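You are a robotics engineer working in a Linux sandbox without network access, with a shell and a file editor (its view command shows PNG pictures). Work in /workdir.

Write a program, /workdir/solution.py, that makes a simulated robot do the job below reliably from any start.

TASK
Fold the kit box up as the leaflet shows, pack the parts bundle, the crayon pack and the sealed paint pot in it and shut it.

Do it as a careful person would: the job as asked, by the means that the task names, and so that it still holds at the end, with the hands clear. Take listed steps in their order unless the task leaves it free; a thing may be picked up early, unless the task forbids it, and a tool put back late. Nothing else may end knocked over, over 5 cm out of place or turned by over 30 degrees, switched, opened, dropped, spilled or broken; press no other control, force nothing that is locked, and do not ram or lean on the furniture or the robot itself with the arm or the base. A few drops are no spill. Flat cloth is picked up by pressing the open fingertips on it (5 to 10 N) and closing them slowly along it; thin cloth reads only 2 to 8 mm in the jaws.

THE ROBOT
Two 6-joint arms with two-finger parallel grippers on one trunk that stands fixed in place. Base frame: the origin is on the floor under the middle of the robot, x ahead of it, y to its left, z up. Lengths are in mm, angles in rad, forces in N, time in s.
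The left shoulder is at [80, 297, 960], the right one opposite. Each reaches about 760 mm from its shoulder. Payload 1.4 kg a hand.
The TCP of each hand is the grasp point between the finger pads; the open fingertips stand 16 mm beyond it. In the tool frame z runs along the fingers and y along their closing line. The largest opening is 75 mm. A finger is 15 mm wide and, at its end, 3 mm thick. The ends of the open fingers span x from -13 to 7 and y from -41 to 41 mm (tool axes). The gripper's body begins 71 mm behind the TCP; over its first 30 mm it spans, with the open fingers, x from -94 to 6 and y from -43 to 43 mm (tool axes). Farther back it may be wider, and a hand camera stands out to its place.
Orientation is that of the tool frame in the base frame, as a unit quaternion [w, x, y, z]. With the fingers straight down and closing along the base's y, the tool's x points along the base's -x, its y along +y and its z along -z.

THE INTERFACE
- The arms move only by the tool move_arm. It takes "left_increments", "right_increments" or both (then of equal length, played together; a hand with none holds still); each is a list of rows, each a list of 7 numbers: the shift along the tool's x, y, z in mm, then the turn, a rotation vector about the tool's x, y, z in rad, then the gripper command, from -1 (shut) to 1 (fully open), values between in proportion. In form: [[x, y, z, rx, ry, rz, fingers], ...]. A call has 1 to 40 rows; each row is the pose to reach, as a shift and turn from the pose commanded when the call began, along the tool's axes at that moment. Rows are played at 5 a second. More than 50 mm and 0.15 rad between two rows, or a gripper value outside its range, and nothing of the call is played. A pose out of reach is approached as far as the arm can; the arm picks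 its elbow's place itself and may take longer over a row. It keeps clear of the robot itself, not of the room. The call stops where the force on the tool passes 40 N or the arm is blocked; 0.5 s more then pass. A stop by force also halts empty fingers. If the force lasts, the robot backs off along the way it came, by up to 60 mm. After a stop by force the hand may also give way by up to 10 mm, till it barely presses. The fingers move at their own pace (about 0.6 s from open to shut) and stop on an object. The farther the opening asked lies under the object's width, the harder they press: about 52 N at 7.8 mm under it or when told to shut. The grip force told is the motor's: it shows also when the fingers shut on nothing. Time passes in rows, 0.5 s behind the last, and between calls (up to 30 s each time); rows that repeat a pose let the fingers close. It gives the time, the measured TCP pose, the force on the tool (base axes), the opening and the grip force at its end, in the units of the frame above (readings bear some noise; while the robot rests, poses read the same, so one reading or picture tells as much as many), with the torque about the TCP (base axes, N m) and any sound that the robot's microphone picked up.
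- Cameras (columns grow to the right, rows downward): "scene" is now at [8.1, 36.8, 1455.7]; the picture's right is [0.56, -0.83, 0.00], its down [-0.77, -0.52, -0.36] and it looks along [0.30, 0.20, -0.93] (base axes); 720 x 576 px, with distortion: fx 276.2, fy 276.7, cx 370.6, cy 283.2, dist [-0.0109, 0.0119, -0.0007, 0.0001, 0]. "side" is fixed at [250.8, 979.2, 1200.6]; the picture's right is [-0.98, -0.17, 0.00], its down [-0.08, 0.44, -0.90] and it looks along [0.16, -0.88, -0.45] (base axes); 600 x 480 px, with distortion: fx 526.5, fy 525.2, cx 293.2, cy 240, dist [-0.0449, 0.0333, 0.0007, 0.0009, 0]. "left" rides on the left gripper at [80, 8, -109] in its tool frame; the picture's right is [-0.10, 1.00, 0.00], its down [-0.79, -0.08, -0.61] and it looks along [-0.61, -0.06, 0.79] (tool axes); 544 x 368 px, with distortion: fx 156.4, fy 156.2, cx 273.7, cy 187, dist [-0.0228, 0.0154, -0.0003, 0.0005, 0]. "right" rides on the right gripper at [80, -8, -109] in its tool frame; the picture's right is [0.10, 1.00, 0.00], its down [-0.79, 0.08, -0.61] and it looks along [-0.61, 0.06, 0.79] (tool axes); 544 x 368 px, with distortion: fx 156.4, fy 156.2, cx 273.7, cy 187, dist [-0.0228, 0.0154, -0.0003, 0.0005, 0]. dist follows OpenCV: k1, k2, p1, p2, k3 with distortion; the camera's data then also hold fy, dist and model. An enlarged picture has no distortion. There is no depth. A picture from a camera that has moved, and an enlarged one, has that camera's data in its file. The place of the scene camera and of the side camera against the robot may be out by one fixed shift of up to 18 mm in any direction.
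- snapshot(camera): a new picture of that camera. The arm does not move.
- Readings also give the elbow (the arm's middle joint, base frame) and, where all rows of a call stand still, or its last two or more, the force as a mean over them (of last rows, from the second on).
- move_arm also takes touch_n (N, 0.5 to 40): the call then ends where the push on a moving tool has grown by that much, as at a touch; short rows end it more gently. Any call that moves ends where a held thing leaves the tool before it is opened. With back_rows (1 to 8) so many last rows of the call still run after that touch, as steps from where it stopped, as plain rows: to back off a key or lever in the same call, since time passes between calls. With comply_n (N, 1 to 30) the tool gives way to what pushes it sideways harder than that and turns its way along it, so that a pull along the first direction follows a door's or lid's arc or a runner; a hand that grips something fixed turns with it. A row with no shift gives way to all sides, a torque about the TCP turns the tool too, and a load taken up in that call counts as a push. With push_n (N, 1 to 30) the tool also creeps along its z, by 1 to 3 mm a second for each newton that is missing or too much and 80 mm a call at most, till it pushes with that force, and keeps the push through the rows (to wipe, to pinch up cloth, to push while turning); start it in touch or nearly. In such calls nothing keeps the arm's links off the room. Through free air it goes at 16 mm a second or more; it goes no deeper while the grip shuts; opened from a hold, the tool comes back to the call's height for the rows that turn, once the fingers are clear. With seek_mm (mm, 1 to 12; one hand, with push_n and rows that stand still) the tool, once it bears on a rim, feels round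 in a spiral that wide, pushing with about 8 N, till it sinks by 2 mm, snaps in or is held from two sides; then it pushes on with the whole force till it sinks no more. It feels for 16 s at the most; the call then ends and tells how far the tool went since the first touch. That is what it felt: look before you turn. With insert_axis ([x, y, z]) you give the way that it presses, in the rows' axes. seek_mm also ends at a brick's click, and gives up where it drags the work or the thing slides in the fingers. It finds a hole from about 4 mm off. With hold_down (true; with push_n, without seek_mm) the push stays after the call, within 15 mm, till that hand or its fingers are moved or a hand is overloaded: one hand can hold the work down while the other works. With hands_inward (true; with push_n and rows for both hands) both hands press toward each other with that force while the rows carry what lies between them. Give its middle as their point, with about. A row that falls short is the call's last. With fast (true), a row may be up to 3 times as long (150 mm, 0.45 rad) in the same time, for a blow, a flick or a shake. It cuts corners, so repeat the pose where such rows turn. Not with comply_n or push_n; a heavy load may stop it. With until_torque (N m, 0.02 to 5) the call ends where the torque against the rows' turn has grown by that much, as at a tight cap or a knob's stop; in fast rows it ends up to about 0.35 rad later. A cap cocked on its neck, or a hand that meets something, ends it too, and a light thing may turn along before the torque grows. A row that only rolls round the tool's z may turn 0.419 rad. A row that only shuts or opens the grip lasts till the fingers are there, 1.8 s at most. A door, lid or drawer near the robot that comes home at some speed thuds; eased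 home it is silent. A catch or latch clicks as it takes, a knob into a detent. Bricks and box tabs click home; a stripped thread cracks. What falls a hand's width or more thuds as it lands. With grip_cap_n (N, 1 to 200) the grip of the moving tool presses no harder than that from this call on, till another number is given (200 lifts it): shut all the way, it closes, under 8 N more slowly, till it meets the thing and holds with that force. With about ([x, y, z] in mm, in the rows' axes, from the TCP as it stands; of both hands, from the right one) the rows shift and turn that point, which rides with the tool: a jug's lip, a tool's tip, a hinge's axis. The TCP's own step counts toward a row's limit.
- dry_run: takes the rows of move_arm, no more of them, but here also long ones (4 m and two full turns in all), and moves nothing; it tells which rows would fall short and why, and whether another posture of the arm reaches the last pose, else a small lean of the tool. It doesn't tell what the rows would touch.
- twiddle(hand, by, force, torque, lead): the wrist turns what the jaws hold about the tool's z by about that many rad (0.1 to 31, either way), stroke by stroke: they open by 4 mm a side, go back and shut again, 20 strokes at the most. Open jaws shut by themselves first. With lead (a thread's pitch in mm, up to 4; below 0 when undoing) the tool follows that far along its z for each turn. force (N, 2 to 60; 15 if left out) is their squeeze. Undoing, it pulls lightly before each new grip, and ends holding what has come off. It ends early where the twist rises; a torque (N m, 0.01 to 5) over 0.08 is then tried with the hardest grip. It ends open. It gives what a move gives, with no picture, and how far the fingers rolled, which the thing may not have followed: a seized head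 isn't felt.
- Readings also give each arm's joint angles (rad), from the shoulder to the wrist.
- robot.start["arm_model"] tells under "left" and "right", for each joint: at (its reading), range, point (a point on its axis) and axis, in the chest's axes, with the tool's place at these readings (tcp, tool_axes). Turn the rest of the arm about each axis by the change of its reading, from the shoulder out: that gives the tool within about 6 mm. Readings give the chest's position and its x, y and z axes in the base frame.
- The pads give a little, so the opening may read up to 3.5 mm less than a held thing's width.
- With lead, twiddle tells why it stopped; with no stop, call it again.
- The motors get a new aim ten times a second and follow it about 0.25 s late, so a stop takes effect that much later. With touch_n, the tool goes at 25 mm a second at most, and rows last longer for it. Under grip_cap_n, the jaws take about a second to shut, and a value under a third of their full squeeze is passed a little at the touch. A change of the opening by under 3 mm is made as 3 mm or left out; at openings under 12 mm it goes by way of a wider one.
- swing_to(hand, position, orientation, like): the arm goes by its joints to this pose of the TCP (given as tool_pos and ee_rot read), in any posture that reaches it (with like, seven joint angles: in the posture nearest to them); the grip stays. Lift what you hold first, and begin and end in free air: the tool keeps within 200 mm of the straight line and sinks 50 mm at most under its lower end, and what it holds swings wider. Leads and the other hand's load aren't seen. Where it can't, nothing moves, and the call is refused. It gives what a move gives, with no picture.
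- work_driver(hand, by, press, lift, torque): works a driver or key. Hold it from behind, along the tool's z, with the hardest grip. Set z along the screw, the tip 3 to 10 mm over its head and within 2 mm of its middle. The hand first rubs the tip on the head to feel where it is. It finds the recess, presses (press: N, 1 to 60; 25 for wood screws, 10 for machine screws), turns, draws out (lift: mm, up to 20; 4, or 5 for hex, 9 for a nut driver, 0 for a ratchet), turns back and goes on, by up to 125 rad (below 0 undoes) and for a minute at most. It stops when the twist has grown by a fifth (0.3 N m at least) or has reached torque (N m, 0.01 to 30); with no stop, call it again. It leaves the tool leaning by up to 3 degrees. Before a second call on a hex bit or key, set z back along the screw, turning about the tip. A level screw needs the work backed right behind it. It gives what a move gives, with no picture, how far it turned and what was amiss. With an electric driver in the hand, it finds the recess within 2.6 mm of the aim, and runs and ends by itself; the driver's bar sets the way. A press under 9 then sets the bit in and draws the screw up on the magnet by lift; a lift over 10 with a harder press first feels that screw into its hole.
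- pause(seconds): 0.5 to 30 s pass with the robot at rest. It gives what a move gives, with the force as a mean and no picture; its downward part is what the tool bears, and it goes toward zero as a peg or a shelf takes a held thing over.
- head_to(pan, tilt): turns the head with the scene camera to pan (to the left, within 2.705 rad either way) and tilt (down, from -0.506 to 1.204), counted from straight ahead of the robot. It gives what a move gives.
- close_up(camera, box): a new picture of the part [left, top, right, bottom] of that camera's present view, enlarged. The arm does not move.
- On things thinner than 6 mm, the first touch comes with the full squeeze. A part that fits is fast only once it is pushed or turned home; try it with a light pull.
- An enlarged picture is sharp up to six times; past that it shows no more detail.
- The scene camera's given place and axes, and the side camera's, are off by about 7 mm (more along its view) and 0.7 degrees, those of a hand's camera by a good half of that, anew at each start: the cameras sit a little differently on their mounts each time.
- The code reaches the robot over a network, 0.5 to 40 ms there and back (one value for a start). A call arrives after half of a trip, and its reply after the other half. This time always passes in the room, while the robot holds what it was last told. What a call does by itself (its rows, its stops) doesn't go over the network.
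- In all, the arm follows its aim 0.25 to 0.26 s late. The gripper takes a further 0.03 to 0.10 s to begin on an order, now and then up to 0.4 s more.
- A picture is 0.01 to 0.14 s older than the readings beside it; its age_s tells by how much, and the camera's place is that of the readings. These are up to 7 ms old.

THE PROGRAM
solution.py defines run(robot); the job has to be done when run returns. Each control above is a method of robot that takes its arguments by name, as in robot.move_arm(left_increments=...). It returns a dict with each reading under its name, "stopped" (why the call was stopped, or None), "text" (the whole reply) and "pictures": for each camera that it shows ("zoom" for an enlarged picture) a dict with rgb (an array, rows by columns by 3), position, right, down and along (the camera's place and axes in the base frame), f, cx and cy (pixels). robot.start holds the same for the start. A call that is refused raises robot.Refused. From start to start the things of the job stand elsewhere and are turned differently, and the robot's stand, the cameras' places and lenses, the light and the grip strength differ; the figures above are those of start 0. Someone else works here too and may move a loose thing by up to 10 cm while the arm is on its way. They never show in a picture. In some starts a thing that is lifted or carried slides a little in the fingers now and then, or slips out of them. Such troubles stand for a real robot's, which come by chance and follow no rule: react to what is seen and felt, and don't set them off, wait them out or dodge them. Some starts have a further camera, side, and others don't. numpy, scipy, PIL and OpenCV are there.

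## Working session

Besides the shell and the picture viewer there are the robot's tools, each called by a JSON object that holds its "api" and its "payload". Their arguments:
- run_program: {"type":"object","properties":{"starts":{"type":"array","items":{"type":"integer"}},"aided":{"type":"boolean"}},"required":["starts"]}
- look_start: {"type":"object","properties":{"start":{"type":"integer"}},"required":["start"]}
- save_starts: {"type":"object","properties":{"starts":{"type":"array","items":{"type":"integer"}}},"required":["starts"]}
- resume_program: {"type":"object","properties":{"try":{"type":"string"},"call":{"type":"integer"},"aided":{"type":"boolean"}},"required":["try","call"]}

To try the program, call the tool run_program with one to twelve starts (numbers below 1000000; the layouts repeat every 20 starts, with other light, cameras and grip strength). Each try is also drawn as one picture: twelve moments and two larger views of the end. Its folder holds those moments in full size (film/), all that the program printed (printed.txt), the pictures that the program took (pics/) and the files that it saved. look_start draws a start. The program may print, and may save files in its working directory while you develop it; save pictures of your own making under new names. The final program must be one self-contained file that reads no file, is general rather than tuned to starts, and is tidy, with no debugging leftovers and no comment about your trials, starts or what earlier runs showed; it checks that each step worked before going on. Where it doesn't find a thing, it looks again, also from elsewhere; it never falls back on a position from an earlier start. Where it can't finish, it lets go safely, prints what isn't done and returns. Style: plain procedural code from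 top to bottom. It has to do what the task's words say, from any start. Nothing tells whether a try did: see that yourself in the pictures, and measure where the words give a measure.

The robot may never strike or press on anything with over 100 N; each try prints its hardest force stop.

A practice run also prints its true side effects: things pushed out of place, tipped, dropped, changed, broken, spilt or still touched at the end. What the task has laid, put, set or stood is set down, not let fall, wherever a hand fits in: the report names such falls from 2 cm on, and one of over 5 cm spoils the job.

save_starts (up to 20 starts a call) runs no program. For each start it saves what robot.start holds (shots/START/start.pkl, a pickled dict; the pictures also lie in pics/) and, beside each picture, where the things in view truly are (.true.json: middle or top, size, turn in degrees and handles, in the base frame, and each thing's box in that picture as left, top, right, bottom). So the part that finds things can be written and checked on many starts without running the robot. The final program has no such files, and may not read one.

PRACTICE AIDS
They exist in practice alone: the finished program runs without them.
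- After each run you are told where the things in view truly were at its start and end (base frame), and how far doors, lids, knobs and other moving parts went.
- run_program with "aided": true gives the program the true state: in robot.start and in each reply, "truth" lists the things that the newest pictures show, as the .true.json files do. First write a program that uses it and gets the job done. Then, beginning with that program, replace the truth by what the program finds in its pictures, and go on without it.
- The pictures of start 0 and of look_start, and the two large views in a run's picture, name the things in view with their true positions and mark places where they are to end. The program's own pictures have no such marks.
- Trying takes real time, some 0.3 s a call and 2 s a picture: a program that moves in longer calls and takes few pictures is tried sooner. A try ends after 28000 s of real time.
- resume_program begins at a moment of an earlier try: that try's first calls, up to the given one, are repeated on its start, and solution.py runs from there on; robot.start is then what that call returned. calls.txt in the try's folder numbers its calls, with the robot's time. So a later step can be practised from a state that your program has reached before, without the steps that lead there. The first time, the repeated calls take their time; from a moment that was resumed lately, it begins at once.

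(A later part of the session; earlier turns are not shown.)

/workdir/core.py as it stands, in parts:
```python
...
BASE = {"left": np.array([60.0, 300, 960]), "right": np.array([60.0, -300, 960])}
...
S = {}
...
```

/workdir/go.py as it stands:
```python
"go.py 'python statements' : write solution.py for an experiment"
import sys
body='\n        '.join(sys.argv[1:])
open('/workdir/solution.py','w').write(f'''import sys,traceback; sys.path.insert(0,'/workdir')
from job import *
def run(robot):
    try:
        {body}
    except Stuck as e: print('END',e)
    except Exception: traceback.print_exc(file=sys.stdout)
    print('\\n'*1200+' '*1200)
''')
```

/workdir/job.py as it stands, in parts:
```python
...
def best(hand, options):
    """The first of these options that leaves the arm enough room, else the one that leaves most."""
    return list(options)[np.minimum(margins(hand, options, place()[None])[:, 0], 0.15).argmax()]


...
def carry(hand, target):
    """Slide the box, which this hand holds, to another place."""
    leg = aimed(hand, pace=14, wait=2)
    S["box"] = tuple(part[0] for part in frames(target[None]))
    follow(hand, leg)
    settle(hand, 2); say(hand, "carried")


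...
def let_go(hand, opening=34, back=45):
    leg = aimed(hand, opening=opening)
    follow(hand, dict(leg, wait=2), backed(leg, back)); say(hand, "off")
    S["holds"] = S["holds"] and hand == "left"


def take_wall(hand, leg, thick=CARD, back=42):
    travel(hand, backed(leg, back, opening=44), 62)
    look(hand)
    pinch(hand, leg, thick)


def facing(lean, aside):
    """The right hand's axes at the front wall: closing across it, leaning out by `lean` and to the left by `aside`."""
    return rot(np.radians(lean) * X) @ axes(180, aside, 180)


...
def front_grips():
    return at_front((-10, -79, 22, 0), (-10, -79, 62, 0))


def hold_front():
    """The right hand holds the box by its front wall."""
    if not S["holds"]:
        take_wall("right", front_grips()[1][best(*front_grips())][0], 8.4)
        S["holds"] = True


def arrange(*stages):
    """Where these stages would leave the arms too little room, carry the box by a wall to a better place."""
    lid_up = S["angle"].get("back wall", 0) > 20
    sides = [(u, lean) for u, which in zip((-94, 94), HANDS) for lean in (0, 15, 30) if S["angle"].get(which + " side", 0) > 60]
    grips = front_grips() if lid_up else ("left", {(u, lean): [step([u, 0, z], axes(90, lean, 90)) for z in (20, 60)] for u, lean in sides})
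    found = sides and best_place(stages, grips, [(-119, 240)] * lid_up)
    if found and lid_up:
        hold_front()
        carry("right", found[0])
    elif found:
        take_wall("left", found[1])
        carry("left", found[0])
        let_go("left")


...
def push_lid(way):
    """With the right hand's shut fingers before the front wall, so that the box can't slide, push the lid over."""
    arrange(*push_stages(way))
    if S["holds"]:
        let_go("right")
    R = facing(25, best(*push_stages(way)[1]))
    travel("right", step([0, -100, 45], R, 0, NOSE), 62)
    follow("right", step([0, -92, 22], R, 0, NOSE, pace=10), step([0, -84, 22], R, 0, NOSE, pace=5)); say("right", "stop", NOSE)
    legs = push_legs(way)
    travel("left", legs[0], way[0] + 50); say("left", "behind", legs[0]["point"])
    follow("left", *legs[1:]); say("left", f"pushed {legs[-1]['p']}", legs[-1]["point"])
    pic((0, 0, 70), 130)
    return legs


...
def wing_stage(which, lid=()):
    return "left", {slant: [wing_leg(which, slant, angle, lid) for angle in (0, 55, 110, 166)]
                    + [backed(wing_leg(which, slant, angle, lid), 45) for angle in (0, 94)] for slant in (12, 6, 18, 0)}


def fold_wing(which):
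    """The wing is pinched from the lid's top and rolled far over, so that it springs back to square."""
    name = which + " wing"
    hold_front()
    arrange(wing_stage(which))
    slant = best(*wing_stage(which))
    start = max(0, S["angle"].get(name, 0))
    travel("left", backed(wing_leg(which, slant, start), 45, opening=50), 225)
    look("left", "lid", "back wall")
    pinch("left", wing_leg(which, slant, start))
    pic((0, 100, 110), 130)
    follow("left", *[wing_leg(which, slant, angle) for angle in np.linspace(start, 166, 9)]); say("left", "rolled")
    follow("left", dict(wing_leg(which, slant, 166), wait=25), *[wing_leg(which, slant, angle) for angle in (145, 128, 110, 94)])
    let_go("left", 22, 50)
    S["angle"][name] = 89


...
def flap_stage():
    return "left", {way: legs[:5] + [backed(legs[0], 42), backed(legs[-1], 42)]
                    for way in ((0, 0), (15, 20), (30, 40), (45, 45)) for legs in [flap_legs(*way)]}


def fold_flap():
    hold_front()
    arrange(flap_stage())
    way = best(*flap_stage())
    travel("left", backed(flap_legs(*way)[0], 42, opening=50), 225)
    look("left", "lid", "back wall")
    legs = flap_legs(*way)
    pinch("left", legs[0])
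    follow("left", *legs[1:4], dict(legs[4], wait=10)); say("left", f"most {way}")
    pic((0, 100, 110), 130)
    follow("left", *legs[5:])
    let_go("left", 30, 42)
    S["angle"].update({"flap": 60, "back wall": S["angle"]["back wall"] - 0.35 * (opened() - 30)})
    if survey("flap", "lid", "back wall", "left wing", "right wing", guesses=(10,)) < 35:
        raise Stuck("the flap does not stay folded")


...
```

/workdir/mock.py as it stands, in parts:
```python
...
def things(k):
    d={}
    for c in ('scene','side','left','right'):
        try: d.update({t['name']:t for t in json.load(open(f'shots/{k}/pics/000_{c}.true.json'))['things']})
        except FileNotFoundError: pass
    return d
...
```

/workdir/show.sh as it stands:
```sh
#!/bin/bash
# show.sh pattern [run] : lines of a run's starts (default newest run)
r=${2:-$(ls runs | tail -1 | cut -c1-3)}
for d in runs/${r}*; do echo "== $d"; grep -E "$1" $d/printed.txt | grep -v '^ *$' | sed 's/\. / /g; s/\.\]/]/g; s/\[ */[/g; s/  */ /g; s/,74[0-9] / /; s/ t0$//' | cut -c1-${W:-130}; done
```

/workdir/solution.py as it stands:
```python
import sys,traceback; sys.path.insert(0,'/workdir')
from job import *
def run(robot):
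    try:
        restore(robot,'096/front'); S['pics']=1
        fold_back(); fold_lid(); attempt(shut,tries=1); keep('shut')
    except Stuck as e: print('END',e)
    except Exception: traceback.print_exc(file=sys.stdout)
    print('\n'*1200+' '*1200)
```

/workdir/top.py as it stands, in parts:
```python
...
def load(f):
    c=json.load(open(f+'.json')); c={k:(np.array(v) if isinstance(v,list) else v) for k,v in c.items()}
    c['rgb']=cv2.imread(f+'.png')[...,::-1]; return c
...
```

```bash
cd /workdir; python3 - <<'E'
s=open('job.py').read()
s=s.replace('''def hold_front():
    """The right hand holds the box by its front wall."""
    if not S["holds"]:
        take_wall("right", front_grips()[1][best(*front_grips())][0], 8.4)
        S["holds"] = True
''','''def hold_front(grip=None):
    """The right hand holds the box by its front wall."""
    if not S["holds"]:
        take_wall("right", grip or front_grips()[1][best(*front_grips())][0], 8.4)
        S["holds"] = True


def free_front():
    if S["holds"]:
        let_go("right")
        S["holds"] = False
''')
s=s.replace('''    S["holds"] = S["holds"] and hand == "left"
''','')
s=s.replace('''        hold_front()
        carry("right", found[0])''','''        free_front()
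        hold_front(found[1])
        carry("right", found[0])''')
s=s.replace('''    if S["holds"]:
        let_go("right")
    R = facing(25''','''    free_front()
    R = facing(25''')
s=s.replace('''    hold_front()
    arrange(wing_stage(which))
''','''    arrange(wing_stage(which))
    hold_front()
''')
s=s.replace('''    hold_front()
    arrange(flap_stage())
''','''    arrange(flap_stage())
    hold_front()
''')
open('job.py','w').write(s)
E
cat > mockall.sh <<'E'
#!/bin/bash
cd /workdir
OMP_NUM_THREADS=1 python3 mock.py 0 1 2 3 4 5 6 7 8 9 > /tmp/ma.txt 2>&1 &
OMP_NUM_THREADS=1 python3 mock.py 10 11 12 13 14 15 16 17 18 19 > /tmp/mb.txt 2>&1 &
wait; cat /tmp/ma.txt /tmp/mb.txt | sed 's/\. / /g; s/\.\]/]/g; s/\[ */[/g; s/  */ /g' | cut -c1-170
E
chmod +x mockall.sh; time ./mockall.sh | head -120
```

```text
== 0 [360 256 23]
 [360 256 23] -0.13 -> [380 220 52] [12 83 11 127] for fold_side
 [380 220 52] 0.05 -> [400 220 52] [25 93 72 141] for fold_ear
 [400 220 52] -0.55 -> [400 260 20] [23 68 74 134] for raise_back
 [400 260 20] -0.79 -> [440 180 52] [18 27 24 119] for fold_wing
 [440 180 52] 0.09 -> [440 190 44] [27 40 31 137] for shut
 ok 434 s
== 1 [347 184 37]
 [347 184 37] -0.27 -> [380 220 52] [12 96 16 178] for fold_side
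 [380 220 52] 0.05 -> [400 220 52] [25 93 78 177] for fold_ear
 [400 220 52] -0.55 -> [400 240 20] [22 74 30 100] for raise_back
 [400 240 20] -0.72 -> [440 180 52] [18 40 22 159] for fold_wing
 [440 180 52] 0.09 -> [440 180 44] [26 40 36 140] for shut
 ok 432 s
== 2 [422 123 72]
 [422 123 72] -0.45 -> [390 160 52] [17 97 110 192] for fold_side
 [390 160 52] -0.65 -> [400 250 20] [23 65 93 160] for raise_back
 [400 250 20] -0.76 -> [450 160 52] [27 35 91 152] for fold_wing
 [450 160 52] 0.10 -> [440 160 44] [26 46 97 170] for shut
 ok 423 s
== 3 [323 158 63]
 [323 158 63] -0.32 -> [380 220 52] [12 80 19 183] for fold_side
 [380 220 52] 0.05 -> [400 220 52] [25 93 79 198] for fold_ear
 [400 220 52] -0.55 -> [400 260 20] [23 68 76 152] for raise_back
 [400 260 20] -0.79 -> [450 180 52] [20 27 18 146] for fold_wing
 [450 180 52] -0.00 -> [450 180 44] [25 33 28 140] for shut
 ok 432 s
== 4 [431 137 54]
 [431 137 54] -0.29 -> [390 160 52] [17 91 45 81] for fold_side
 [390 160 52] -0.65 -> [400 250 20] [23 65 70 127] for raise_back
 [400 250 20] -0.76 -> [450 160 52] [27 35 68 110] for fold_wing
 [450 160 52] 0.10 -> [440 160 44] [26 46 65 115] for shut
 ok 424 s
== 5 [300 151 25]
 [300 151 25] -0.62 -> [380 200 52] [13 44 17 74] for fold_side
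 [380 200 52] 0.05 -> [390 150 44] [21 72 23 106] for fold_ear
 [390 150 44] -0.46 -> [400 160 20] [20 70 23 69] for raise_back
 [400 160 20] -0.44 -> [440 160 52] [18 53 23 94] for fold_wing
 ok 426 s
== 6 [407 192 53]
 [407 192 53] 0.04 -> [390 170 52] [16 93 18 95] for fold_side
 [390 170 52] -0.65 -> [400 250 20] [23 65 44 88] for raise_back
 [400 250 20] -0.76 -> [450 160 52] [27 35 46 113] for fold_wing
 [450 160 52] 0.10 -> [440 160 44] [26 46 48 115] for shut
 ok 422 s
== 7 [380 55 29]
 [380 55 29] -0.32 -> [390 160 52] [17 50 41 138] for fold_side
 [390 160 52] -0.65 -> [400 120 20] [18 49 20 87] for raise_back
 [400 120 20] -0.35 -> [440 100 44] [27 104 51 109] for fold_wing
 ok 419 s
== 8 [393 165 44]
 [393 165 44] -0.01 -> [390 160 52] [17 91 62 143] for fold_side
 [390 160 52] -0.65 -> [400 250 20] [23 65 70 144] for raise_back
 [400 250 20] -0.76 -> [450 160 52] [27 35 80 125] for fold_wing
 [450 160 52] 0.10 -> [440 160 44] [26 46 85 133] for shut
 ok 423 s
== 9 [341 171 47]
 [341 171 47] -0.29 -> [390 160 52] [17 73 30 108] for fold_side
 [390 160 52] -0.65 -> [400 150 20] [19 61 30 146] for raise_back
 [400 150 20] -0.40 -> [440 100 44] [27 67 30 124] for fold_wing
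 ok 415 s
== 10 [404 273 20]
 [404 273 20] -0.20 -> [380 210 52] [13 73 29 120] for fold_side
 [380 210 52] 0.05 -> [400 210 52] [25 93 93 134] for fold_ear
 [400 210 52] -0.55 -> [400 260 20] [23 68 62 134] for raise_back
 [400 260 20] -0.79 -> [450 170 52] [24 27 30 120] for fold_wing
 [450 170 52] 0.05 -> [440 170 44] [26 39 41 123] for shut
 ok 440 s
== 11 [336 211 39]
 [336 211 39] -0.38 -> [380 220 52] [12 52 17 107] for fold_side
 [380 220 52] 0.05 -> [400 210 52] [25 75 26 88] for fold_ear
 [400 210 52] -0.55 -> [400 190 20] [21 39 24 86] for raise_back
 [400 190 20] -0.55 -> [450 180 52] [20 33 19 63] for fold_wing
 [450 180 52] -0.00 -> [440 180 44] [26 33 26 82] for shut
 ok 431 s
== 12 [363 231 13]
 [363 231 13] -0.15 -> [390 160 52] [17 78 24 81] for fold_side
 [390 160 52] -0.65 -> [400 250 20] [23 65 78 125] for raise_back
 [400 250 20] -0.76 -> [450 160 52] [27 35 60 110] for fold_wing
 [450 160 52] 0.10 -> [440 160 44] [26 46 78 113] for shut
 ok 430 s
== 13 [333 202 69]
 [333 202 69] -0.14 -> [380 220 52] [12 77 13 117] for fold_side
 [380 220 52] 0.05 -> [400 220 52] [25 88 56 99] for fold_ear
 [400 220 52] -0.55 -> [400 260 20] [23 68 34 120] for raise_back
 [400 260 20] -0.79 -> [440 180 52] [18 27 26 91] for fold_wing
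 [440 180 52] 0.09 -> [440 180 44] [26 40 35 103] for shut
 ok 432 s
== 14 [377 249 68]
 [377 249 68] -0.57 -> [380 210 52] [13 88 23 176] for fold_side
 [380 210 52] 0.05 -> [400 210 52] [25 93 65 164] for fold_ear
 [400 210 52] -0.55 -> [400 240 20] [22 74 23 87] for raise_back
 [400 240 20] -0.72 -> [450 170 52] [24 39 24 161] for fold_wing
 [450 170 52] 0.05 -> [440 170 44] [26 39 42 155] for shut
 ok 432 s
== 15 [390 110 19]
 [390 110 19] -0.47 -> [390 160 52] [17 91 59 180] for fold_side
 [390 160 52] -0.65 -> [400 250 20] [23 49 28 100] for raise_back
 [400 250 20] -0.76 -> [450 160 52] [27 35 91 120] for fold_wing
 [450 160 52] 0.10 -> [440 160 44] [26 46 86 125] for shut
 ok 426 s
== 16 [311 93 24]
 [311 93 24] -0.59 -> [390 170 52] [16 38 13 87] for fold_side
 [390 170 52] -0.65 -> [390 120 20] [17 26 18 78] for raise_back
 [390 120 20] -0.34 -> [440 110 44] [25 41 28 84] for fold_wing
 ok 416 s
== 17 [368 93 31]
 [368 93 31] -0.09 -> [390 160 52] [17 87 55 137] for fold_side
 [390 160 52] -0.65 -> [400 160 20] [20 71 25 91] for raise_back
 [400 160 20] -0.44 -> [440 100 44] [27 74 61 140] for fold_wing
 ok 418 s
== 18 [376 122 35]
 [376 122 35] -0.06 -> [390 160 52] [17 91 99 160] for fold_side
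 [390 160 52] -0.65 -> [400 230 20] [22 46 24 90] for raise_back
 [400 230 20] -0.69 -> [450 160 52] [27 46 73 149] for fold_wing
 [450 160 52] 0.10 -> [440 160 44] [26 46 69 148] for shut
 ok 424 s
== 19 [366 97 21]
 [366 97 21] -0.25 -> [390 160 52] [17 91 65 161] for fold_side
 [390 160 52] -0.65 -> [400 230 20] [22 47 24 113] for raise_back
real	0m34.072s
user	1m5.984s
sys	0m1.683s
```

```bash
cd /workdir; python3 go.py "restore(robot,'097/backears'); S['once']=True" "attempt(raise_back); keep('up'); fold_lid()"
```

```text
(no output)
```

{"api": "resume_program", "payload": {"try": "097_start2", "call": 237, "aided": true}}

```text
start 2: the program ran to its end; ended at 445 s after 15 calls; force stops 0; side effects: none; picture: runs/098_start2/film.png
truly, at the start (base frame, mm): kit box middle [422.0, 123.0, 741.0], turned 72.0 degrees; parts bundle middle [719.0, -111.0, 755.0], turned -63.0 degrees; kit box inside top [420.0, 123.0, 743.0], turned 72.0 degrees; crayon pack middle [648.0, -147.0, 755.0], turned -63.0 degrees; sealed paint pot middle [577.0, -183.0, 759.0], turned -63.0 degrees; kit box back wall middle [326.0, 155.0, 741.0], turned to -0.0 degrees (shut 90.0, open 0.0); kit box left back ear middle [292.0, 48.0, 741.0], turned to 0.0 degrees (shut 90.0, open 0.0); kit box lid middle [236.0, 185.0, 741.0], turned to 0.0 degrees (shut 90.0, open 0.0); kit box left lid wing middle [201.0, 87.0, 741.0], turned to 0.0 degrees (shut 90.0, open 0.0); kit box left side middle [386.0, 16.0, 741.0], turned to 0.0 degrees (shut 90.0, open 0.0); kit box right back ear middle [363.0, 261.0, 741.0], turned to 0.0 degrees (shut 90.0, open 0.0); kit box right lid wing middle [266.0, 283.0, 741.0], turned to 0.0 degrees (shut 90.0, open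 0.0); kit box right side middle [457.0, 230.0, 741.0], turned to 0.0 degrees (shut 90.0, open 0.0); kit box lid flap middle [150.0, 213.0, 741.0], turned to 0.0 degrees (shut 90.0, open 0.0); kit box left front ear middle [482.0, -16.0, 741.0], turned to 0.0 degrees (shut 90.0, open 0.0); kit box front wall middle [517.0, 91.0, 741.0], turned to -0.0 degrees (shut 90.0, open 0.0)
truly, at the end (base frame, mm): kit box middle [380.0, 227.0, 741.0], turned 21.0 degrees; parts bundle middle [719.0, -111.0, 755.0], turned -63.0 degrees; kit box inside top [380.0, 229.0, 743.0], turned 21.0 degrees; crayon pack middle [648.0, -147.0, 755.0], turned -63.0 degrees; sealed paint pot middle [577.0, -183.0, 759.0], turned -63.0 degrees; kit box lid middle [319.0, 390.0, 808.0], turned to -0.2 degrees (shut 90.0, open 0.0); kit box left lid wing middle [222.0, 356.0, 809.0], turned to 0.2 degrees (shut 90.0, open 0.0); kit box left back ear middle [285.0, 273.0, 760.0], turned to 94.1 degrees (shut 90.0, open 0.0); kit box left side middle [292.0, 194.0, 760.0], turned to 88.5 degrees (shut 90.0, open 0.0); kit box lid flap middle [293.0, 459.0, 861.0], turned to 1.2 degrees (shut 90.0, open 0.0); kit box back wall middle [346.0, 318.0, 752.0], turned to 35.8 degrees (shut 90.0, open 0.0); kit box wall top middle [408.0, 153.0, 779.0], turned to 81.5 degrees (shut 90.0, open 0.0); kit box right back ear middle [421.0, 325.0, 759.0], turned to 92.2 degrees (shut 90.0, open 0.0); kit box inner wall middle [406.0, 157.0, 761.0], turned to 97.3 degrees (shut 90.0, open 0.0); kit box right lid wing middle [415.0, 428.0, 809.0], turned to 0.8 degrees (shut 90.0, open 0.0); kit box front wall middle [409.0, 150.0, 760.0], turned to 89.2 degrees (shut 90.0, open 0.0)
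truly, parts that move: kit box back wall turns from 90 (shut) to 0 (open) degrees: -0 at the start, -0.2 to 82.5 on the way, 35.8 at the end; kit box left back ear turns from 90 (shut) to 0 (open) degrees: 0 at the start, -11.5 to 162.3 on the way, 94.1 at the end; kit box lid turns from 90 (shut) to 0 (open) degrees: 0 at the start, -0.6 to 6.4 on the way, -0.2 at the end; kit box left lid wing turns from 90 (shut) to 0 (open) degrees: 0 at the start, 0 to 0.2 on the way, 0.2 at the end; kit box left side turns from 90 (shut) to 0 (open) degrees: 0 at the start, 0 to 88.6 on the way, 88.5 at the end; kit box right back ear turns from 90 (shut) to 0 (open) degrees: 0 at the start, -1.4 to 159.3 on the way, 92.2 at the end; kit box right lid wing turns from 90 (shut) to 0 (open) degrees: 0 at the start, 0 to 1.4 on the way, 0.8 at the end; kit box right side turns from 90 (shut) to 0 (open) degrees: 0 at the start, 0 to 91.2 on the way, 91 at the end
         ~~~~~~~~~~~~~~^~~~~~~~
TypeError: can't multiply sequence by non-int of type 'numpy.bool'
```

```bash
cd /workdir; sed -i 's/best_place(stages, grips, \[(-119, 240)\] \* lid_up)/best_place(stages, grips, [(-119, 240)] if lid_up else [])/' job.py; ./show.sh . | head -20; python3 go.py "restore(robot,'098/up'); S['once']=True; S['pics']=True" "fold_lid()"
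```

```text
== runs/098_start2
 place [376 216 32] 0.27 -> [376 216 32] [27 104 108 185]
 look241 l [80] [-3 2] -0.5 err [7 -9] 
pinch l [96.1 40.6 14.2] lean [-0 -20] F [2 -3 3] w2.1 box 363,220 32
tipped l [89.7 96.2 45.7] lean [2 69] F [-5 -10 24] w2.1 BW=82 LID=6 box 312,291,829 30 t89
back l [93.3 63.1 39.4] lean [0 26] F [-3 2 -0] w2.1 BW=46 LID=-0 box 345,244,801 32 t46
 place [373 216 32] -0.36 -> [390 220 20] [17 74 102 180]
carried l [94.5 61.8 39.6] lean [-0 26] F [-4 1 0] w2.1 box 368,251,801 20 t45
down l [97.3 40.3 18.5] lean [-1 28] F [1 -0 6] w3.0 BW=35 box 379,230,761 21 t14
off l [94.2 59.7 56.3] lean [-0 28] F [-2 -0 -4] w39.8 box 380,227 21
 look252 l [134, 134] [4 3] -0.2 err [11 -7] BW=37/36 LID=-2/-0
KEEP up call 252 t 444.7 LS=88 RS=91 LFE=89 RFE=90 FW=89 WT=82 IW=97 LBE=94 RBE=92 BW=36 box 380,227 21
Traceback (most recent call last):
 File "solution.py", line 6, in run
 attempt(raise_back); keep('up'); fold_lid()
 ~~~~~~~~^^
 File "/workdir/job.py", line 569, in fold_lid
 attempt(crease_lid)
 ~~~~~~~^^^^^^^^^^^^
 File "/workdir/job.py", line 539, in attempt
```

{"api": "resume_program", "payload": {"try": "098_start2", "call": 252, "aided": true}}

```text
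start 2: the program ran to its end; ended at 570 s after 59 calls; force stops 0; side effects: kit box front is still touched; kit box inner is still touched; picture: runs/099_start2/film.png
truly, at the start (base frame, mm): kit box middle [422.0, 123.0, 741.0], turned 72.0 degrees; parts bundle middle [719.0, -111.0, 755.0], turned -63.0 degrees; kit box inside top [420.0, 123.0, 743.0], turned 72.0 degrees; crayon pack middle [648.0, -147.0, 755.0], turned -63.0 degrees; sealed paint pot middle [577.0, -183.0, 759.0], turned -63.0 degrees; kit box back wall middle [326.0, 155.0, 741.0], turned to -0.0 degrees (shut 90.0, open 0.0); kit box left back ear middle [292.0, 48.0, 741.0], turned to 0.0 degrees (shut 90.0, open 0.0); kit box lid middle [236.0, 185.0, 741.0], turned to 0.0 degrees (shut 90.0, open 0.0); kit box left lid wing middle [201.0, 87.0, 741.0], turned to 0.0 degrees (shut 90.0, open 0.0); kit box left side middle [386.0, 16.0, 741.0], turned to 0.0 degrees (shut 90.0, open 0.0); kit box right back ear middle [363.0, 261.0, 741.0], turned to 0.0 degrees (shut 90.0, open 0.0); kit box right lid wing middle [266.0, 283.0, 741.0], turned to 0.0 degrees (shut 90.0, open 0.0); kit box right side middle [457.0, 230.0, 741.0], turned to 0.0 degrees (shut 90.0, open 0.0); kit box lid flap middle [150.0, 213.0, 741.0], turned to 0.0 degrees (shut 90.0, open 0.0); kit box left front ear middle [482.0, -16.0, 741.0], turned to 0.0 degrees (shut 90.0, open 0.0); kit box front wall middle [517.0, 91.0, 741.0], turned to -0.0 degrees (shut 90.0, open 0.0)
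truly, at the end (base frame, mm): kit box middle [441.0, 162.0, 742.0], turned 52.0 degrees; parts bundle middle [719.0, -111.0, 755.0], turned -63.0 degrees; kit box inside top [439.0, 163.0, 743.0], turned 52.0 degrees; crayon pack middle [648.0, -147.0, 755.0], turned -63.0 degrees; sealed paint pot middle [577.0, -183.0, 759.0], turned -63.0 degrees; kit box wall top middle [502.0, 114.0, 779.0], turned to 80.1 degrees (shut 90.0, open 0.0); kit box inner wall middle [500.0, 116.0, 762.0], turned to 100.5 degrees (shut 90.0, open 0.0); kit box front wall middle [505.0, 112.0, 760.0], turned to 89.5 degrees (shut 90.0, open 0.0); kit box left front ear middle [458.0, 58.0, 760.0], turned to 89.5 degrees (shut 90.0, open 0.0); kit box left side middle [382.0, 88.0, 760.0], turned to 88.4 degrees (shut 90.0, open 0.0); kit box right side middle [498.0, 236.0, 760.0], turned to 90.8 degrees (shut 90.0, open 0.0); kit box left back ear middle [335.0, 152.0, 760.0], turned to 94.0 degrees (shut 90.0, open 0.0); kit box right back ear middle [424.0, 267.0, 760.0], turned to 92.7 degrees (shut 90.0, open 0.0); kit box back wall middle [363.0, 223.0, 750.0], turned to 25.8 degrees (shut 90.0, open 0.0); kit box lid flap middle [281.0, 287.0, 892.0], turned to 62.1 degrees (shut 90.0, open 0.0); kit box left lid wing middle [266.0, 186.0, 829.0], turned to 93.2 degrees (shut 90.0, open 0.0)
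truly, parts that move: kit box back wall turns from 90 (shut) to 0 (open) degrees: -0 at the start, -0 to 90.8 on the way, 25.8 at the end; kit box left back ear turns from 90 (shut) to 0 (open) degrees: 0 at the start, 0 to 94.8 on the way, 94 at the end; kit box lid turns from 90 (shut) to 0 (open) degrees: 0 at the start, -0.6 to 54.4 on the way, 26.6 at the end; kit box left lid wing turns from 90 (shut) to 0 (open) degrees: 0 at the start, -0.4 to 159.1 on the way, 93.2 at the end; kit box left side turns from 90 (shut) to 0 (open) degrees: 0 at the start, 0 to 88.6 on the way, 88.4 at the end; kit box right back ear turns from 90 (shut) to 0 (open) degrees: 0 at the start, 0 to 93 on the way, 92.7 at the end; kit box right lid wing turns from 90 (shut) to 0 (open) degrees: 0 at the start, -0.5 to 158.3 on the way, 92.5 at the end; kit box right side turns from 90 (shut) to 0 (open) degrees: 0 at the start, 0 to 91.2 on the way, 90.8 at the end
RS=91 LFE=90 RFE=90 FW=90 WT=80 IW=100 LBE=94 RBE=93 BW=26 LID=27 LW=93 RW=92 FL=62 box 441,162 52
```

```bash
cd /workdir; ./show.sh . | head -60
```

```text
== runs/099_start2
 place [392 224 20] 0.18 -> [380 250 20] [20 45 104 148]
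stop r [-2.1 -84.4 22 ] lean [-28 -22] F [-4 -3 1] w0.0 box 380,227 21
behind l [-0.3 295.3 120.7] lean [0 -8] F [1 0 2] w74.9 box 380,228 21
pushed [0 6.8 88.5] l [0.5 3.2 91.4] lean [-0 23] F [0 -1 4] w74.9 BW=91 LID=54 box 381,227 20
back l [-0.5 269.6 154.9] lean [0 -8] F [2 -1 3] w74.9 BW=48 LID=28 box 381,228 20
 look267 l [151, 156, 155] [1 -1] -0.7 err [11 -9] LID=31/28 BW=45/48
KEEP creased call 267 t 480.6 LS=88 RS=91 LFE=89 RFE=90 FW=89 WT=82 IW=97 LBE=94 RBE=93 BW=48 LID=28 box 381,228 20
 place [394 223 19] -0.64 -> [450 150 52] [27 52 64 132]
 look272 r [9] [-5 -2] 0.4 err [6 -10] 
pinch r [-2.9 -78.1 28.5] lean [-40 -0] F [-5 -3 2] w8.6 box 382,232 20
carried r [-3.4 -79.6 28.1] lean [-40 0] F [-0 0 3] w8.6 IW=99 box 439,160 53
 look281 l [71] [7 6] 0.2 err [4 -9] LID=41/27 BW=36/47
pinch l [114 137.9 146 ] lean [12 14] F [-2 1 1] w1.8 LID=31 RW=-0 box 439,161 53
rolled l [68.5 131.8 149.1] lean [-12 11] F [3 -5 0] w2.1 RW=158 FL=-17 box 440,162 52
off l [86 117.4 202.9] lean [-1 1] F [-0 1 -4] w21.8 BW=45 LID=28 RW=92 FL=-6 box 439,162 52
 place [449 159 52] 0.27 -> [449 159 52] [27 47 60 127]
 look291 l [59] [1 -3] -0.8 err [4 -12] LID=26/28 BW=45/45
pinch l [-113.8 149.9 147.4] lean [-12 18] F [-2 2 2] w1.8 box 440,162 52
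rolled l [-67.2 145.1 148.1] lean [11 15] F [-3 -1 -1] w1.9 LID=24 LW=159 FL=-17
off l [-86.2 133.5 204.8] lean [1 7] F [-1 2 -5] w21.8 LW=93 FL=-6
KEEP wings call 296 t 545.2 LS=88 RS=91 LFE=90 RFE=90 FW=90 WT=80 IW=100 LBE=94 RBE=93 BW=45 LID=25 LW=93 RW=92 FL=-6 box 440,162 
 place [452 158 51] 0.13 -> [450 170 48] [27 46 57 124]
 look301 l [37] [5 -3] 2.3 err [9 -15] LID=27/25 BW=42/45
pinch l [44.4 170.4 180.4] lean [-45 15] F [-2 0 2] w2.2 FL=-0
most (45, 45) l [47.2 240 93.4] lean [-47 -34] F [-1 5 3] w2.1 BW=7 FL=115 box 441,163 52
off l [14.6 183 182.6] lean [-45 -19] F [1 8 -2] w30.1 LID=27 FL=62 box 440,162 52
 look311 l [122, 119] [-3 2] -2.0 err [5 -12] FL=63/62 LID=28/27 BW=24/26 LW=92/93 RW=92/92
KEEP flap call 311 t 569.9 LS=88 RS=91 LFE=90 RFE=90 FW=90 WT=80 IW=100 LBE=94 RBE=93 BW=26 LID=27 LW=93 RW=92 FL=62 box 441,162 5
```

```bash
cd /workdir; python3 go.py "restore(robot,'099/flap'); S['once']=True; S['pics']=True" "attempt(shut)"
```

```text
(no output)
```

{"api": "resume_program", "payload": {"try": "099_start2", "call": 311, "aided": true}}

```text
start 2: the program ran to its end; ended at 626 s after 38 calls; force stops 0; side effects: none; picture: runs/100_start2/film.png
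truly, at the start (base frame, mm): kit box middle [422.0, 123.0, 741.0], turned 72.0 degrees; parts bundle middle [719.0, -111.0, 755.0], turned -63.0 degrees; kit box inside top [420.0, 123.0, 743.0], turned 72.0 degrees; crayon pack middle [648.0, -147.0, 755.0], turned -63.0 degrees; sealed paint pot middle [577.0, -183.0, 759.0], turned -63.0 degrees; kit box back wall middle [326.0, 155.0, 741.0], turned to -0.0 degrees (shut 90.0, open 0.0); kit box left back ear middle [292.0, 48.0, 741.0], turned to 0.0 degrees (shut 90.0, open 0.0); kit box lid middle [236.0, 185.0, 741.0], turned to 0.0 degrees (shut 90.0, open 0.0); kit box left lid wing middle [201.0, 87.0, 741.0], turned to 0.0 degrees (shut 90.0, open 0.0); kit box left side middle [386.0, 16.0, 741.0], turned to 0.0 degrees (shut 90.0, open 0.0); kit box right back ear middle [363.0, 261.0, 741.0], turned to 0.0 degrees (shut 90.0, open 0.0); kit box right lid wing middle [266.0, 283.0, 741.0], turned to 0.0 degrees (shut 90.0, open 0.0); kit box right side middle [457.0, 230.0, 741.0], turned to 0.0 degrees (shut 90.0, open 0.0); kit box lid flap middle [150.0, 213.0, 741.0], turned to 0.0 degrees (shut 90.0, open 0.0); kit box left front ear middle [482.0, -16.0, 741.0], turned to 0.0 degrees (shut 90.0, open 0.0); kit box front wall middle [517.0, 91.0, 741.0], turned to -0.0 degrees (shut 90.0, open 0.0)
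truly, at the end (base frame, mm): kit box middle [436.0, 163.0, 741.0], turned 52.0 degrees; parts bundle middle [719.0, -111.0, 755.0], turned -63.0 degrees; kit box inside top [434.0, 164.0, 743.0], turned 52.0 degrees; crayon pack middle [648.0, -147.0, 755.0], turned -63.0 degrees; sealed paint pot middle [577.0, -183.0, 759.0], turned -63.0 degrees; kit box lid middle [430.0, 167.0, 775.0], turned to 96.1 degrees (shut 90.0, open 0.0); kit box back wall middle [371.0, 214.0, 760.0], turned to 86.4 degrees (shut 90.0, open 0.0); kit box left lid wing middle [376.0, 97.0, 761.0], turned to 92.6 degrees (shut 90.0, open 0.0); kit box left side middle [377.0, 89.0, 760.0], turned to 89.6 degrees (shut 90.0, open 0.0); kit box wall top middle [497.0, 114.0, 779.0], turned to 80.2 degrees (shut 90.0, open 0.0); kit box right back ear middle [420.0, 268.0, 760.0], turned to 90.9 degrees (shut 90.0, open 0.0); kit box inner wall middle [494.0, 116.0, 762.0], turned to 98.6 degrees (shut 90.0, open 0.0); kit box right lid wing middle [487.0, 236.0, 761.0], turned to 92.4 degrees (shut 90.0, open 0.0); kit box lid flap middle [490.0, 119.0, 758.0], turned to 83.2 degrees (shut 90.0, open 0.0); kit box front wall middle [500.0, 112.0, 760.0], turned to 89.3 degrees (shut 90.0, open 0.0); kit box left front ear middle [453.0, 58.0, 760.0], turned to 89.5 degrees (shut 90.0, open 0.0)
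truly, parts that move: kit box back wall turns from 90 (shut) to 0 (open) degrees: -0 at the start, -0 to 90.8 on the way, 86.4 at the end; kit box left back ear turns from 90 (shut) to 0 (open) degrees: 0 at the start, 0 to 94.1 on the way, 89.9 at the end; kit box lid turns from 90 (shut) to 0 (open) degrees: 0 at the start, -0.2 to 96.1 on the way, 96.1 at the end; kit box left lid wing turns from 90 (shut) to 0 (open) degrees: 0 at the start, -0.4 to 159.1 on the way, 92.6 at the end; kit box left side turns from 90 (shut) to 0 (open) degrees: 0 at the start, 0 to 89.6 on the way, 89.6 at the end; kit box right back ear turns from 90 (shut) to 0 (open) degrees: 0 at the start, 0 to 92.9 on the way, 90.9 at the end; kit box right lid wing turns from 90 (shut) to 0 (open) degrees: 0 at the start, -0.5 to 158.3 on the way, 92.4 at the end; kit box right side turns from 90 (shut) to 0 (open) degrees: 0 at the start, 0 to 91 on the way, 90.7 at the end
 box 436,163,741 52 t0
  look349 l [133, 90, 93] [-2.  4.] -0.7 err [  4. -12.] LID=94/96 BW=84/86
```

```bash
cd /workdir; W=150 ./show.sh . | head -60
```

```text
== runs/100_start2
 look315 l [122] [-2 -0] -0.2 err [4 -12] LID=28/27 BW=24/26
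 place [453 158 51] 0.10 -> [410 210 28] [25 46 87 160]
off r [-39.2 -80.1 62.7] lean [-40 -0] F [8 -1 -2] w33.8 BW=26 box 441,162 52
stop r [0.1 -85.5 21.3] lean [-40 -19] F [10 -5 -3] w0.0 
behind l [-0.8 233.7 147.2] lean [0 -8] F [-1 -0 2] w75.0 
pushed [0 28.2 61.3] l [2 18 70.4] lean [-0 29] F [1 -1 4] w75.0 BW=87 LID=66 box 443,161 52
KEEP ajar call 325 t 590.5 LS=88 RS=91 LFE=89 RFE=90 FW=89 WT=80 IW=99 LBE=94 RBE=93 BW=87 LID=66 LW=93 RW=92 FL=62 box 443,161 52
guide [0 4 -5] [0 0 -1] l [-0.5 23.9 66.2] lean [-0 29] F [0 1 6] w60.5 BW=90 LID=63 box 444,160 52
guide [1 4 -4] [0 0 -1] l [-1 24.6 64.9] lean [0 29] F [-3 4 7] w60.5 
guide [-1 4 -4] [0 0 -2] l [1.2 24.7 65.6] lean [-0 29] F [-1 1 7] w60.5 
guide [-1 -1 -3] [0 -0 -1] r [0.5 -86.8 61.1] lean [-40 -7] F [12 -5 -1] w0.0 
guide [0 -2 -1] [1 -0 -1] r [-0.1 -73.9 50.6] lean [-40 -8] F [-4 -1 -0] w0.0 FL=93
guide [0 2 -2] [1 -0 -1] r [-0.1 -67.1 49 ] lean [-40 -8] F [11 -10 -3] w0.0 BW=87 LID=68 FL=96 box 443,160 51
guide [-2 -4 8] [0 2 1] l [1.8 28 35.4] lean [-0 23] F [-0 4 10] w63.0 LBE=92 RBE=90 BW=88 LID=94 FL=86 box 439,165 51
guide [-2 -4 8] [-0 3 4] l [1.8 28 35.4] lean [-0 23] F [0 5 8] w63.0 
guide [-1 -4 3] [0 -0 -2] l [1.3 27.5 34.4] lean [-0 22] F [-1 6 18] w63.4 BW=91 LID=92 FL=89
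guide [-1 -4 3] [-0 -1 -2] l [1.4 27.1 34.7] lean [-0 22] F [-0 4 18] w63.4 box 440,165 51
off l [-2.4 124.6 107.7] lean [1 24] F [-1 -1 -4] w75.0 LBE=90 BW=86 LID=96 FL=83 box 436,163 52
 look349 l [133, 90, 93] [-2 4] -0.7 err [4 -12] LID=94/96 BW=84/86
```

View /workdir/runs/100_start2/film.png

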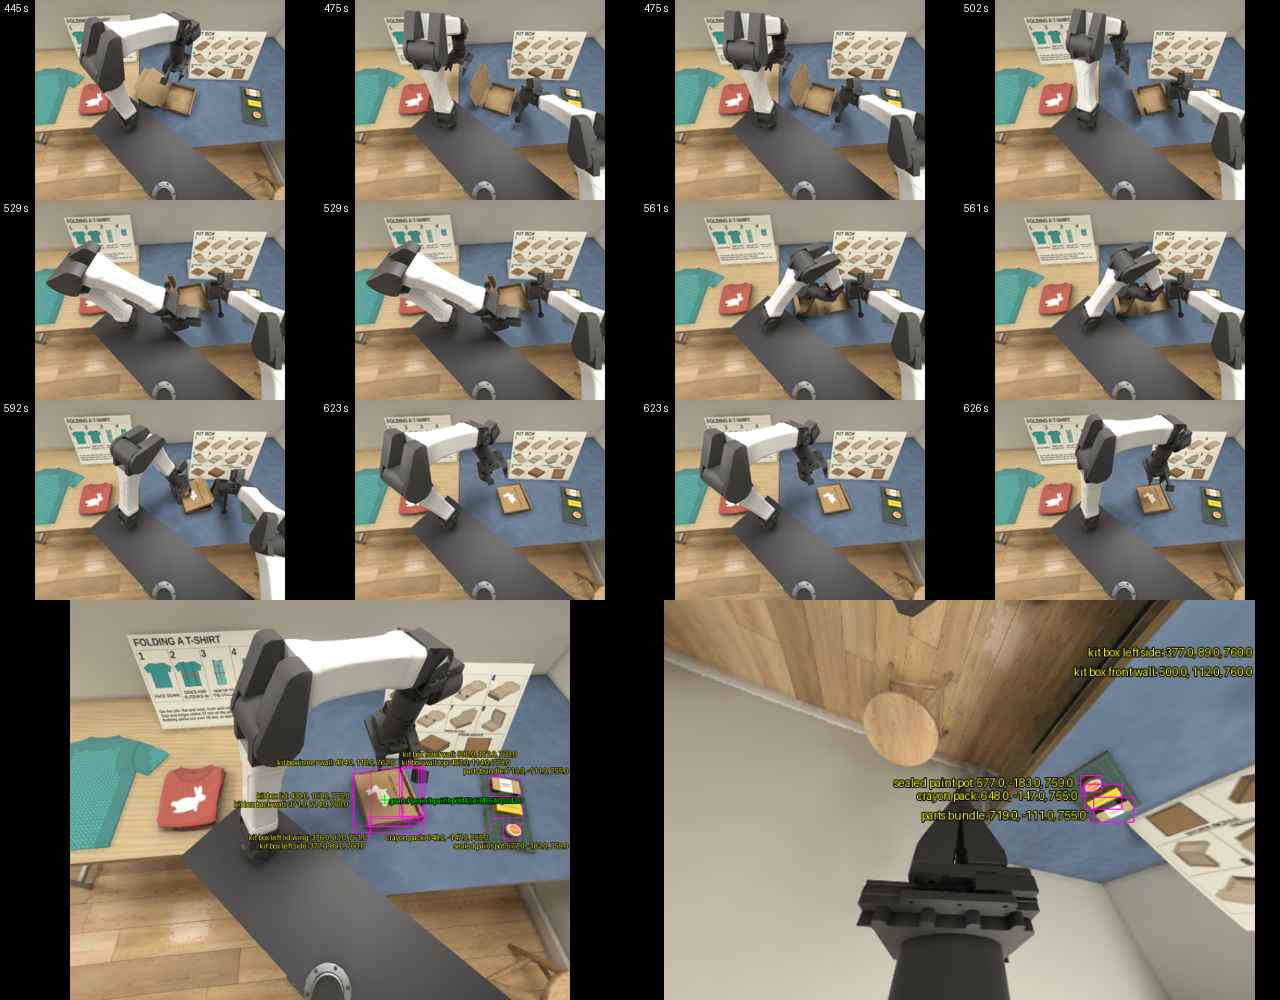

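```bash
cd /workdir; cp job.py job_v2.py; cp see.py see_v2.py; cp core.py core_v2.py; cat t12.py; ls runs/100_start2/pics | tail; python3 - <<'E'
import pickle,numpy as np
d=pickle.load(open('/workdir/runs/077_start18/goods.pkl','rb'))
print(type(d), len(d))
x=d[0] if isinstance(d,list) else d
print(x.keys() if isinstance(x,dict) else [type(a) for a in x])
E
```

```text
from t7 import *
from pack import tilted,PAD
for k in range(20):
    setup(k); S['box']=(np.eye(3),np.array([0,0,740.])); d=things(k); s=''
    for n in ('parts bundle','crayon pack','sealed paint pot'):
        t=d[n]; p=np.array([*t['centre'][:2],8.]); s+=' |'
        for h in ('right','left'):
            cams=range(90,280,10) if 'pot' in n else [t['yaw']+a+b for a in (0,180) for b in (-8,0,8)]
            def ok(p,am): return any(min(pose_joints(h,p+z*Z,tilted(c,tl,a))[1] for z in (0,30))>0.02 for c in cams for tl in range(0,40,7) for a in (-am,0,am))
            b=heading(toward_shoulder(h,p)[0])
            s+=f" {h[0]}"+str(next((dd for dd in range(0,300,20) if ok(p+dd*b,7)),'-')).ljust(3)
    print(f'{k:2d}',s)
365_left.json
365_left.png
375_zoom.json
375_zoom.png
384_zoom.json
384_zoom.png
387_zoom.json
387_zoom.png
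401_left.json
401_left.png
<class 'dict'> 3
dict_keys(['sealed paint pot', 'crayon pack', 'parts bundle'])
```

```bash
cd /workdir; cat t7.py | head -20; OMP_NUM_THREADS=1 python3 - <<'E'
from mock import *
for k in range(20):
    d=things(k); s=''
    for n in ('parts bundle','crayon pack','sealed paint pot'):
        t=d[n]; p=np.array(t['centre'][:2]); s+=" | %4d %4d %4d  r%3d b%4d"%(*p,t['yaw'],np.linalg.norm(p-BASE['right'][:2]),np.degrees(np.arctan2(*(p-BASE['right'][:2])[::-1])))
    print('%2d'%k,s, GEO[k]['board'].mean(0).round())
E
OMP_NUM_THREADS=1 python3 t12.py
```

```text
from reach import *
import json,itertools
def things(k):
    d={}
    for c in ('scene','side','left','right'):
        try: d.update({t['name']:t for t in json.load(open(f'shots/{k}/pics/000_{c}.true.json'))['things']})
        except FileNotFoundError: pass
    return d
def grasp(hand,p,yaws):
    best=None
    for yaw in yaws:
        for tilt in range(-30,46,5):
            for bad in range(-40,41,2):
                R=axes(yaw)@rot(-np.radians(tilt)*Y)@rot(np.radians(bad)*X)
                if best and abs(bad)+abs(tilt)/100>=best[0]: continue
                if min(pose_joints(hand,p,R)[1],pose_joints(hand,p-25*R[:,2],R)[1])>0.03: best=(abs(bad)+abs(tilt)/100,yaw,tilt,bad)
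    return best
if __name__=='__main__':
  for k in range(20):
    setup(k); S['box']=(np.eye(3),np.array([0,0,740.])); d=things(k); s=''
 0  |  610  120   31  r692 b  37 |  652   51   31  r688 b  30 |  693  -17   31  r693 b  24 [650.  80.]
 1  |  618 -119 -119  r586 b  17 |  549  -79 -119  r536 b  24 |  479  -40 -119  r493 b  31 [ 565. -103.]
 2  |  719 -111  -63  r685 b  16 |  648 -147  -63  r607 b  14 |  577 -183  -63  r530 b  12 [ 677. -147.]
 3  |  497   -6   34  r526 b  33 |  542  -72   34  r533 b  25 |  587 -138   34  r551 b  17 [538. -43.]
 4  |  594  -34  146  r596 b  26 |  639   33  146  r667 b  29 |  684   99  146  r740 b  32 [614.  19.]
 5  |  443  -64  108  r449 b  31 |  519  -39  108  r528 b  29 |  595  -15  108  r606 b  28 [490. -35.]
 6  |  517  -70  140  r511 b  26 |  569   -9  140  r586 b  29 |  620   52  140  r661 b  32 [542. -21.]
 7  |  650 -102  -53  r622 b  18 |  586 -151  -53  r546 b  15 |  523 -199  -53  r473 b  12 [ 615. -146.]
 8  |  636 -227 -166  r580 b   7 |  617 -149 -166  r577 b  15 |  598  -71 -166  r584 b  23 [ 611. -177.]
 9  |  614    2   -5  r630 b  28 |  607  -78   -5  r590 b  22 |  600 -157   -5  r558 b  14 [622. -53.]
10  |  659  115  -43  r728 b  34 |  604   57  -43  r650 b  33 |  549   -1  -43  r573 b  31 [631.  67.]
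11  |  656  -19  -85  r658 b  25 |  577  -25  -85  r585 b  28 |  497  -31  -85  r513 b  31 [604. -36.]
12  |  544  -62  130  r539 b  26 |  605  -11  130  r616 b  27 |  666   41  130  r695 b  29 [577. -18.]
13  |  655  -74 -141  r636 b  20 |  605  -11 -141  r616 b  27 |  555   51 -141  r606 b  35 [611. -39.]
14  |  528  -32  107  r539 b  29 |  605   -8  107  r618 b  28 |  681   15  107  r696 b  26 [576.  -3.]
15  |  620    1   50  r635 b  28 |  681  -51   50  r669 b  21 |  742 -103   50  r709 b  16 [669. -24.]
16  |  660 -128 -135  r624 b  15 |  603  -72 -135  r588 b  22 |  547  -15 -135  r564 b  30 [ 612. -100.]
17  |  690 -169 -121  r643 b  11 |  621 -128 -121  r586 b  17 |  553  -86 -121  r537 b  23 [ 637. -153.]
18  |  658  -39  -37  r652 b  23 |  610 -103  -37  r584 b  19 |  563 -168  -37  r520 b  14 [636. -90.]
19  |  685 -191 -141  r634 b   9 |  634 -129 -141  r598 b  16 |  584  -67 -141  r573 b  23 [ 640. -157.]
 0  | r60  l0   | r60  l40  | r60  l80 
 1  | r0   l120 | r0   l40  | r0   l0  
 2  | r120 l140 | r40  l120 | r0   l80 
 3  | r0   l0   | r0   l20  | r0   l60 
 4  | r0   l0   | r60  l0   | r120 l20 
 5  | r0   l0   | r0   l0   | r0   l0  
 6  | r0   l0   | r0   l0   | r40  l0  
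 7  | r40  l80  | r0   l60  | r0   l60 
 8  | r0   l180 | r0   l100 | r0   l20 
 9  | r0   l0   | r0   l40  | r0   l80 
10  | r160 l0   | r80  l0   | r0   l0  
11  | r60  l60  | r0   l0   | r0   l0  
12  | r0   l0   | r40  l0   | r60  l40 
13  | r0   l120 | r0   l40  | r0   l0  
14  | r0   l0   | r40  l0   | r60  l60 
15  | r0   l60  | r40  l140 | r80  l160
16  | r0   l160 | r0   l80  | r0   l0  
17  | r20  l220 | r0   l140 | r0   l0  
18  | r40  l60  | r0   l60  | r0   l60 
19  | r0   l220 | r0   l140 | r0   l20 
```

```bash
cd /workdir
python3 - <<'E'
import pickle,numpy as np
d=pickle.load(open('/workdir/runs/077_start18/goods.pkl','rb'))
for k,v in d.items():
    print(k,[ (type(a).__name__, (a['rgb'].shape,round(a['f'])) if isinstance(a,dict) and 'rgb' in a else a) for a in v])
E
cat runs/077_start18/solution.py | head -40; cat runs/087*/solution.py | head -50
```

```text
sealed paint pot [('dict', ((368, 544, 3), 156)), ('dict', ((371, 544, 3), 352)), ('tuple', (array([ -34.12358809, -258.03213121,    7.        ]), -71.0))]
crayon pack [('dict', ((368, 544, 3), 156)), ('dict', ((371, 544, 3), 352)), ('tuple', (array([  41.18871654, -230.42675545,    6.5       ]), -71.0))]
parts bundle [('dict', ((368, 544, 3), 156)), ('dict', ((371, 544, 3), 352)), ('tuple', (array([ 116.77086585, -204.20961018,    7.        ]), -71.0))]
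import sys; sys.path.insert(0,'/workdir')
from pack import *
def run(robot):
    restore(robot,'075/done')
    park('left')
    out={}
    sc=S['robot'].snapshot(camera='scene')['pictures']['scene']
    u,v=project(sc,np.array([610,-103,760.])); S['robot'].close_up(camera='scene',box=[int(u-75),int(v-60),int(u+75),int(v+60)])
    for name in ("sealed paint pot","crayon pack","parts bundle"):
        p,yaw=find(name); back=toward_shoulder('right',p)[0]
        q=p+[0,0,45]-10*heading(back)
        R=eased('right',q,tilted(back,10))
        travel('right',q,R,75,height=80); say('right',name)
        out[name]=(in_box_frame('right',hand_picture('right')),in_box_frame('right',hand_picture('right',[152,60,392,222])),find(name))
    pickle.dump(out,open('goods.pkl','wb'))
import sys; sys.path.insert(0,'/workdir')
from pack import *
def run(robot):
    restore(robot,'022/cal')
    S.setdefault('angle',{})
    h='left'; spot=np.array([0,0,CARD])
    R=lambda a=0:axes(150+a)
    travel(h,spot+30*Z,R(),75); tlook(h); say(h,'above')
    pin(h,spot,R(),75,TIP,8); say(h,'pinned')
    move(h,spot+[-25,20,0],R(),75,push=(0,0,-8),pace=8,wait=2); say(h,'dragged')
    move(h,spot+[-25,20,0],R(12),75,push=(0,0,-8),pace=8,wait=2); say(h,'turned')
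    move(h,spot,R(0),75,push=(0,0,-8),pace=8,wait=2); say(h,'back')
    move(h,spot+50*Z); tlook(h); say(h,'up')
    park(h)
    h='right'
    for name in ('crayon pack','sealed paint pot'):
        p,yaw=find(name); print(name,p,yaw, truth().get('cutting mat'), [k for k in truth() if k not in SH])
        top=p+GOODS[name][0][2]*Z; back,far=toward_shoulder(h,top)
        R=eased(h,top+25*Z,axes(back))
        travel(h,top+25*Z,R,0); pin(h,top,R,0,TIP,6); say(h,'pinned')
        move(h,top+25*heading(back),R,0,push=(0,0,-6),pace=6,wait=2); say(h,'dragged')
        move(h,top+25*heading(back)+40*Z,R); print(find(name))
```

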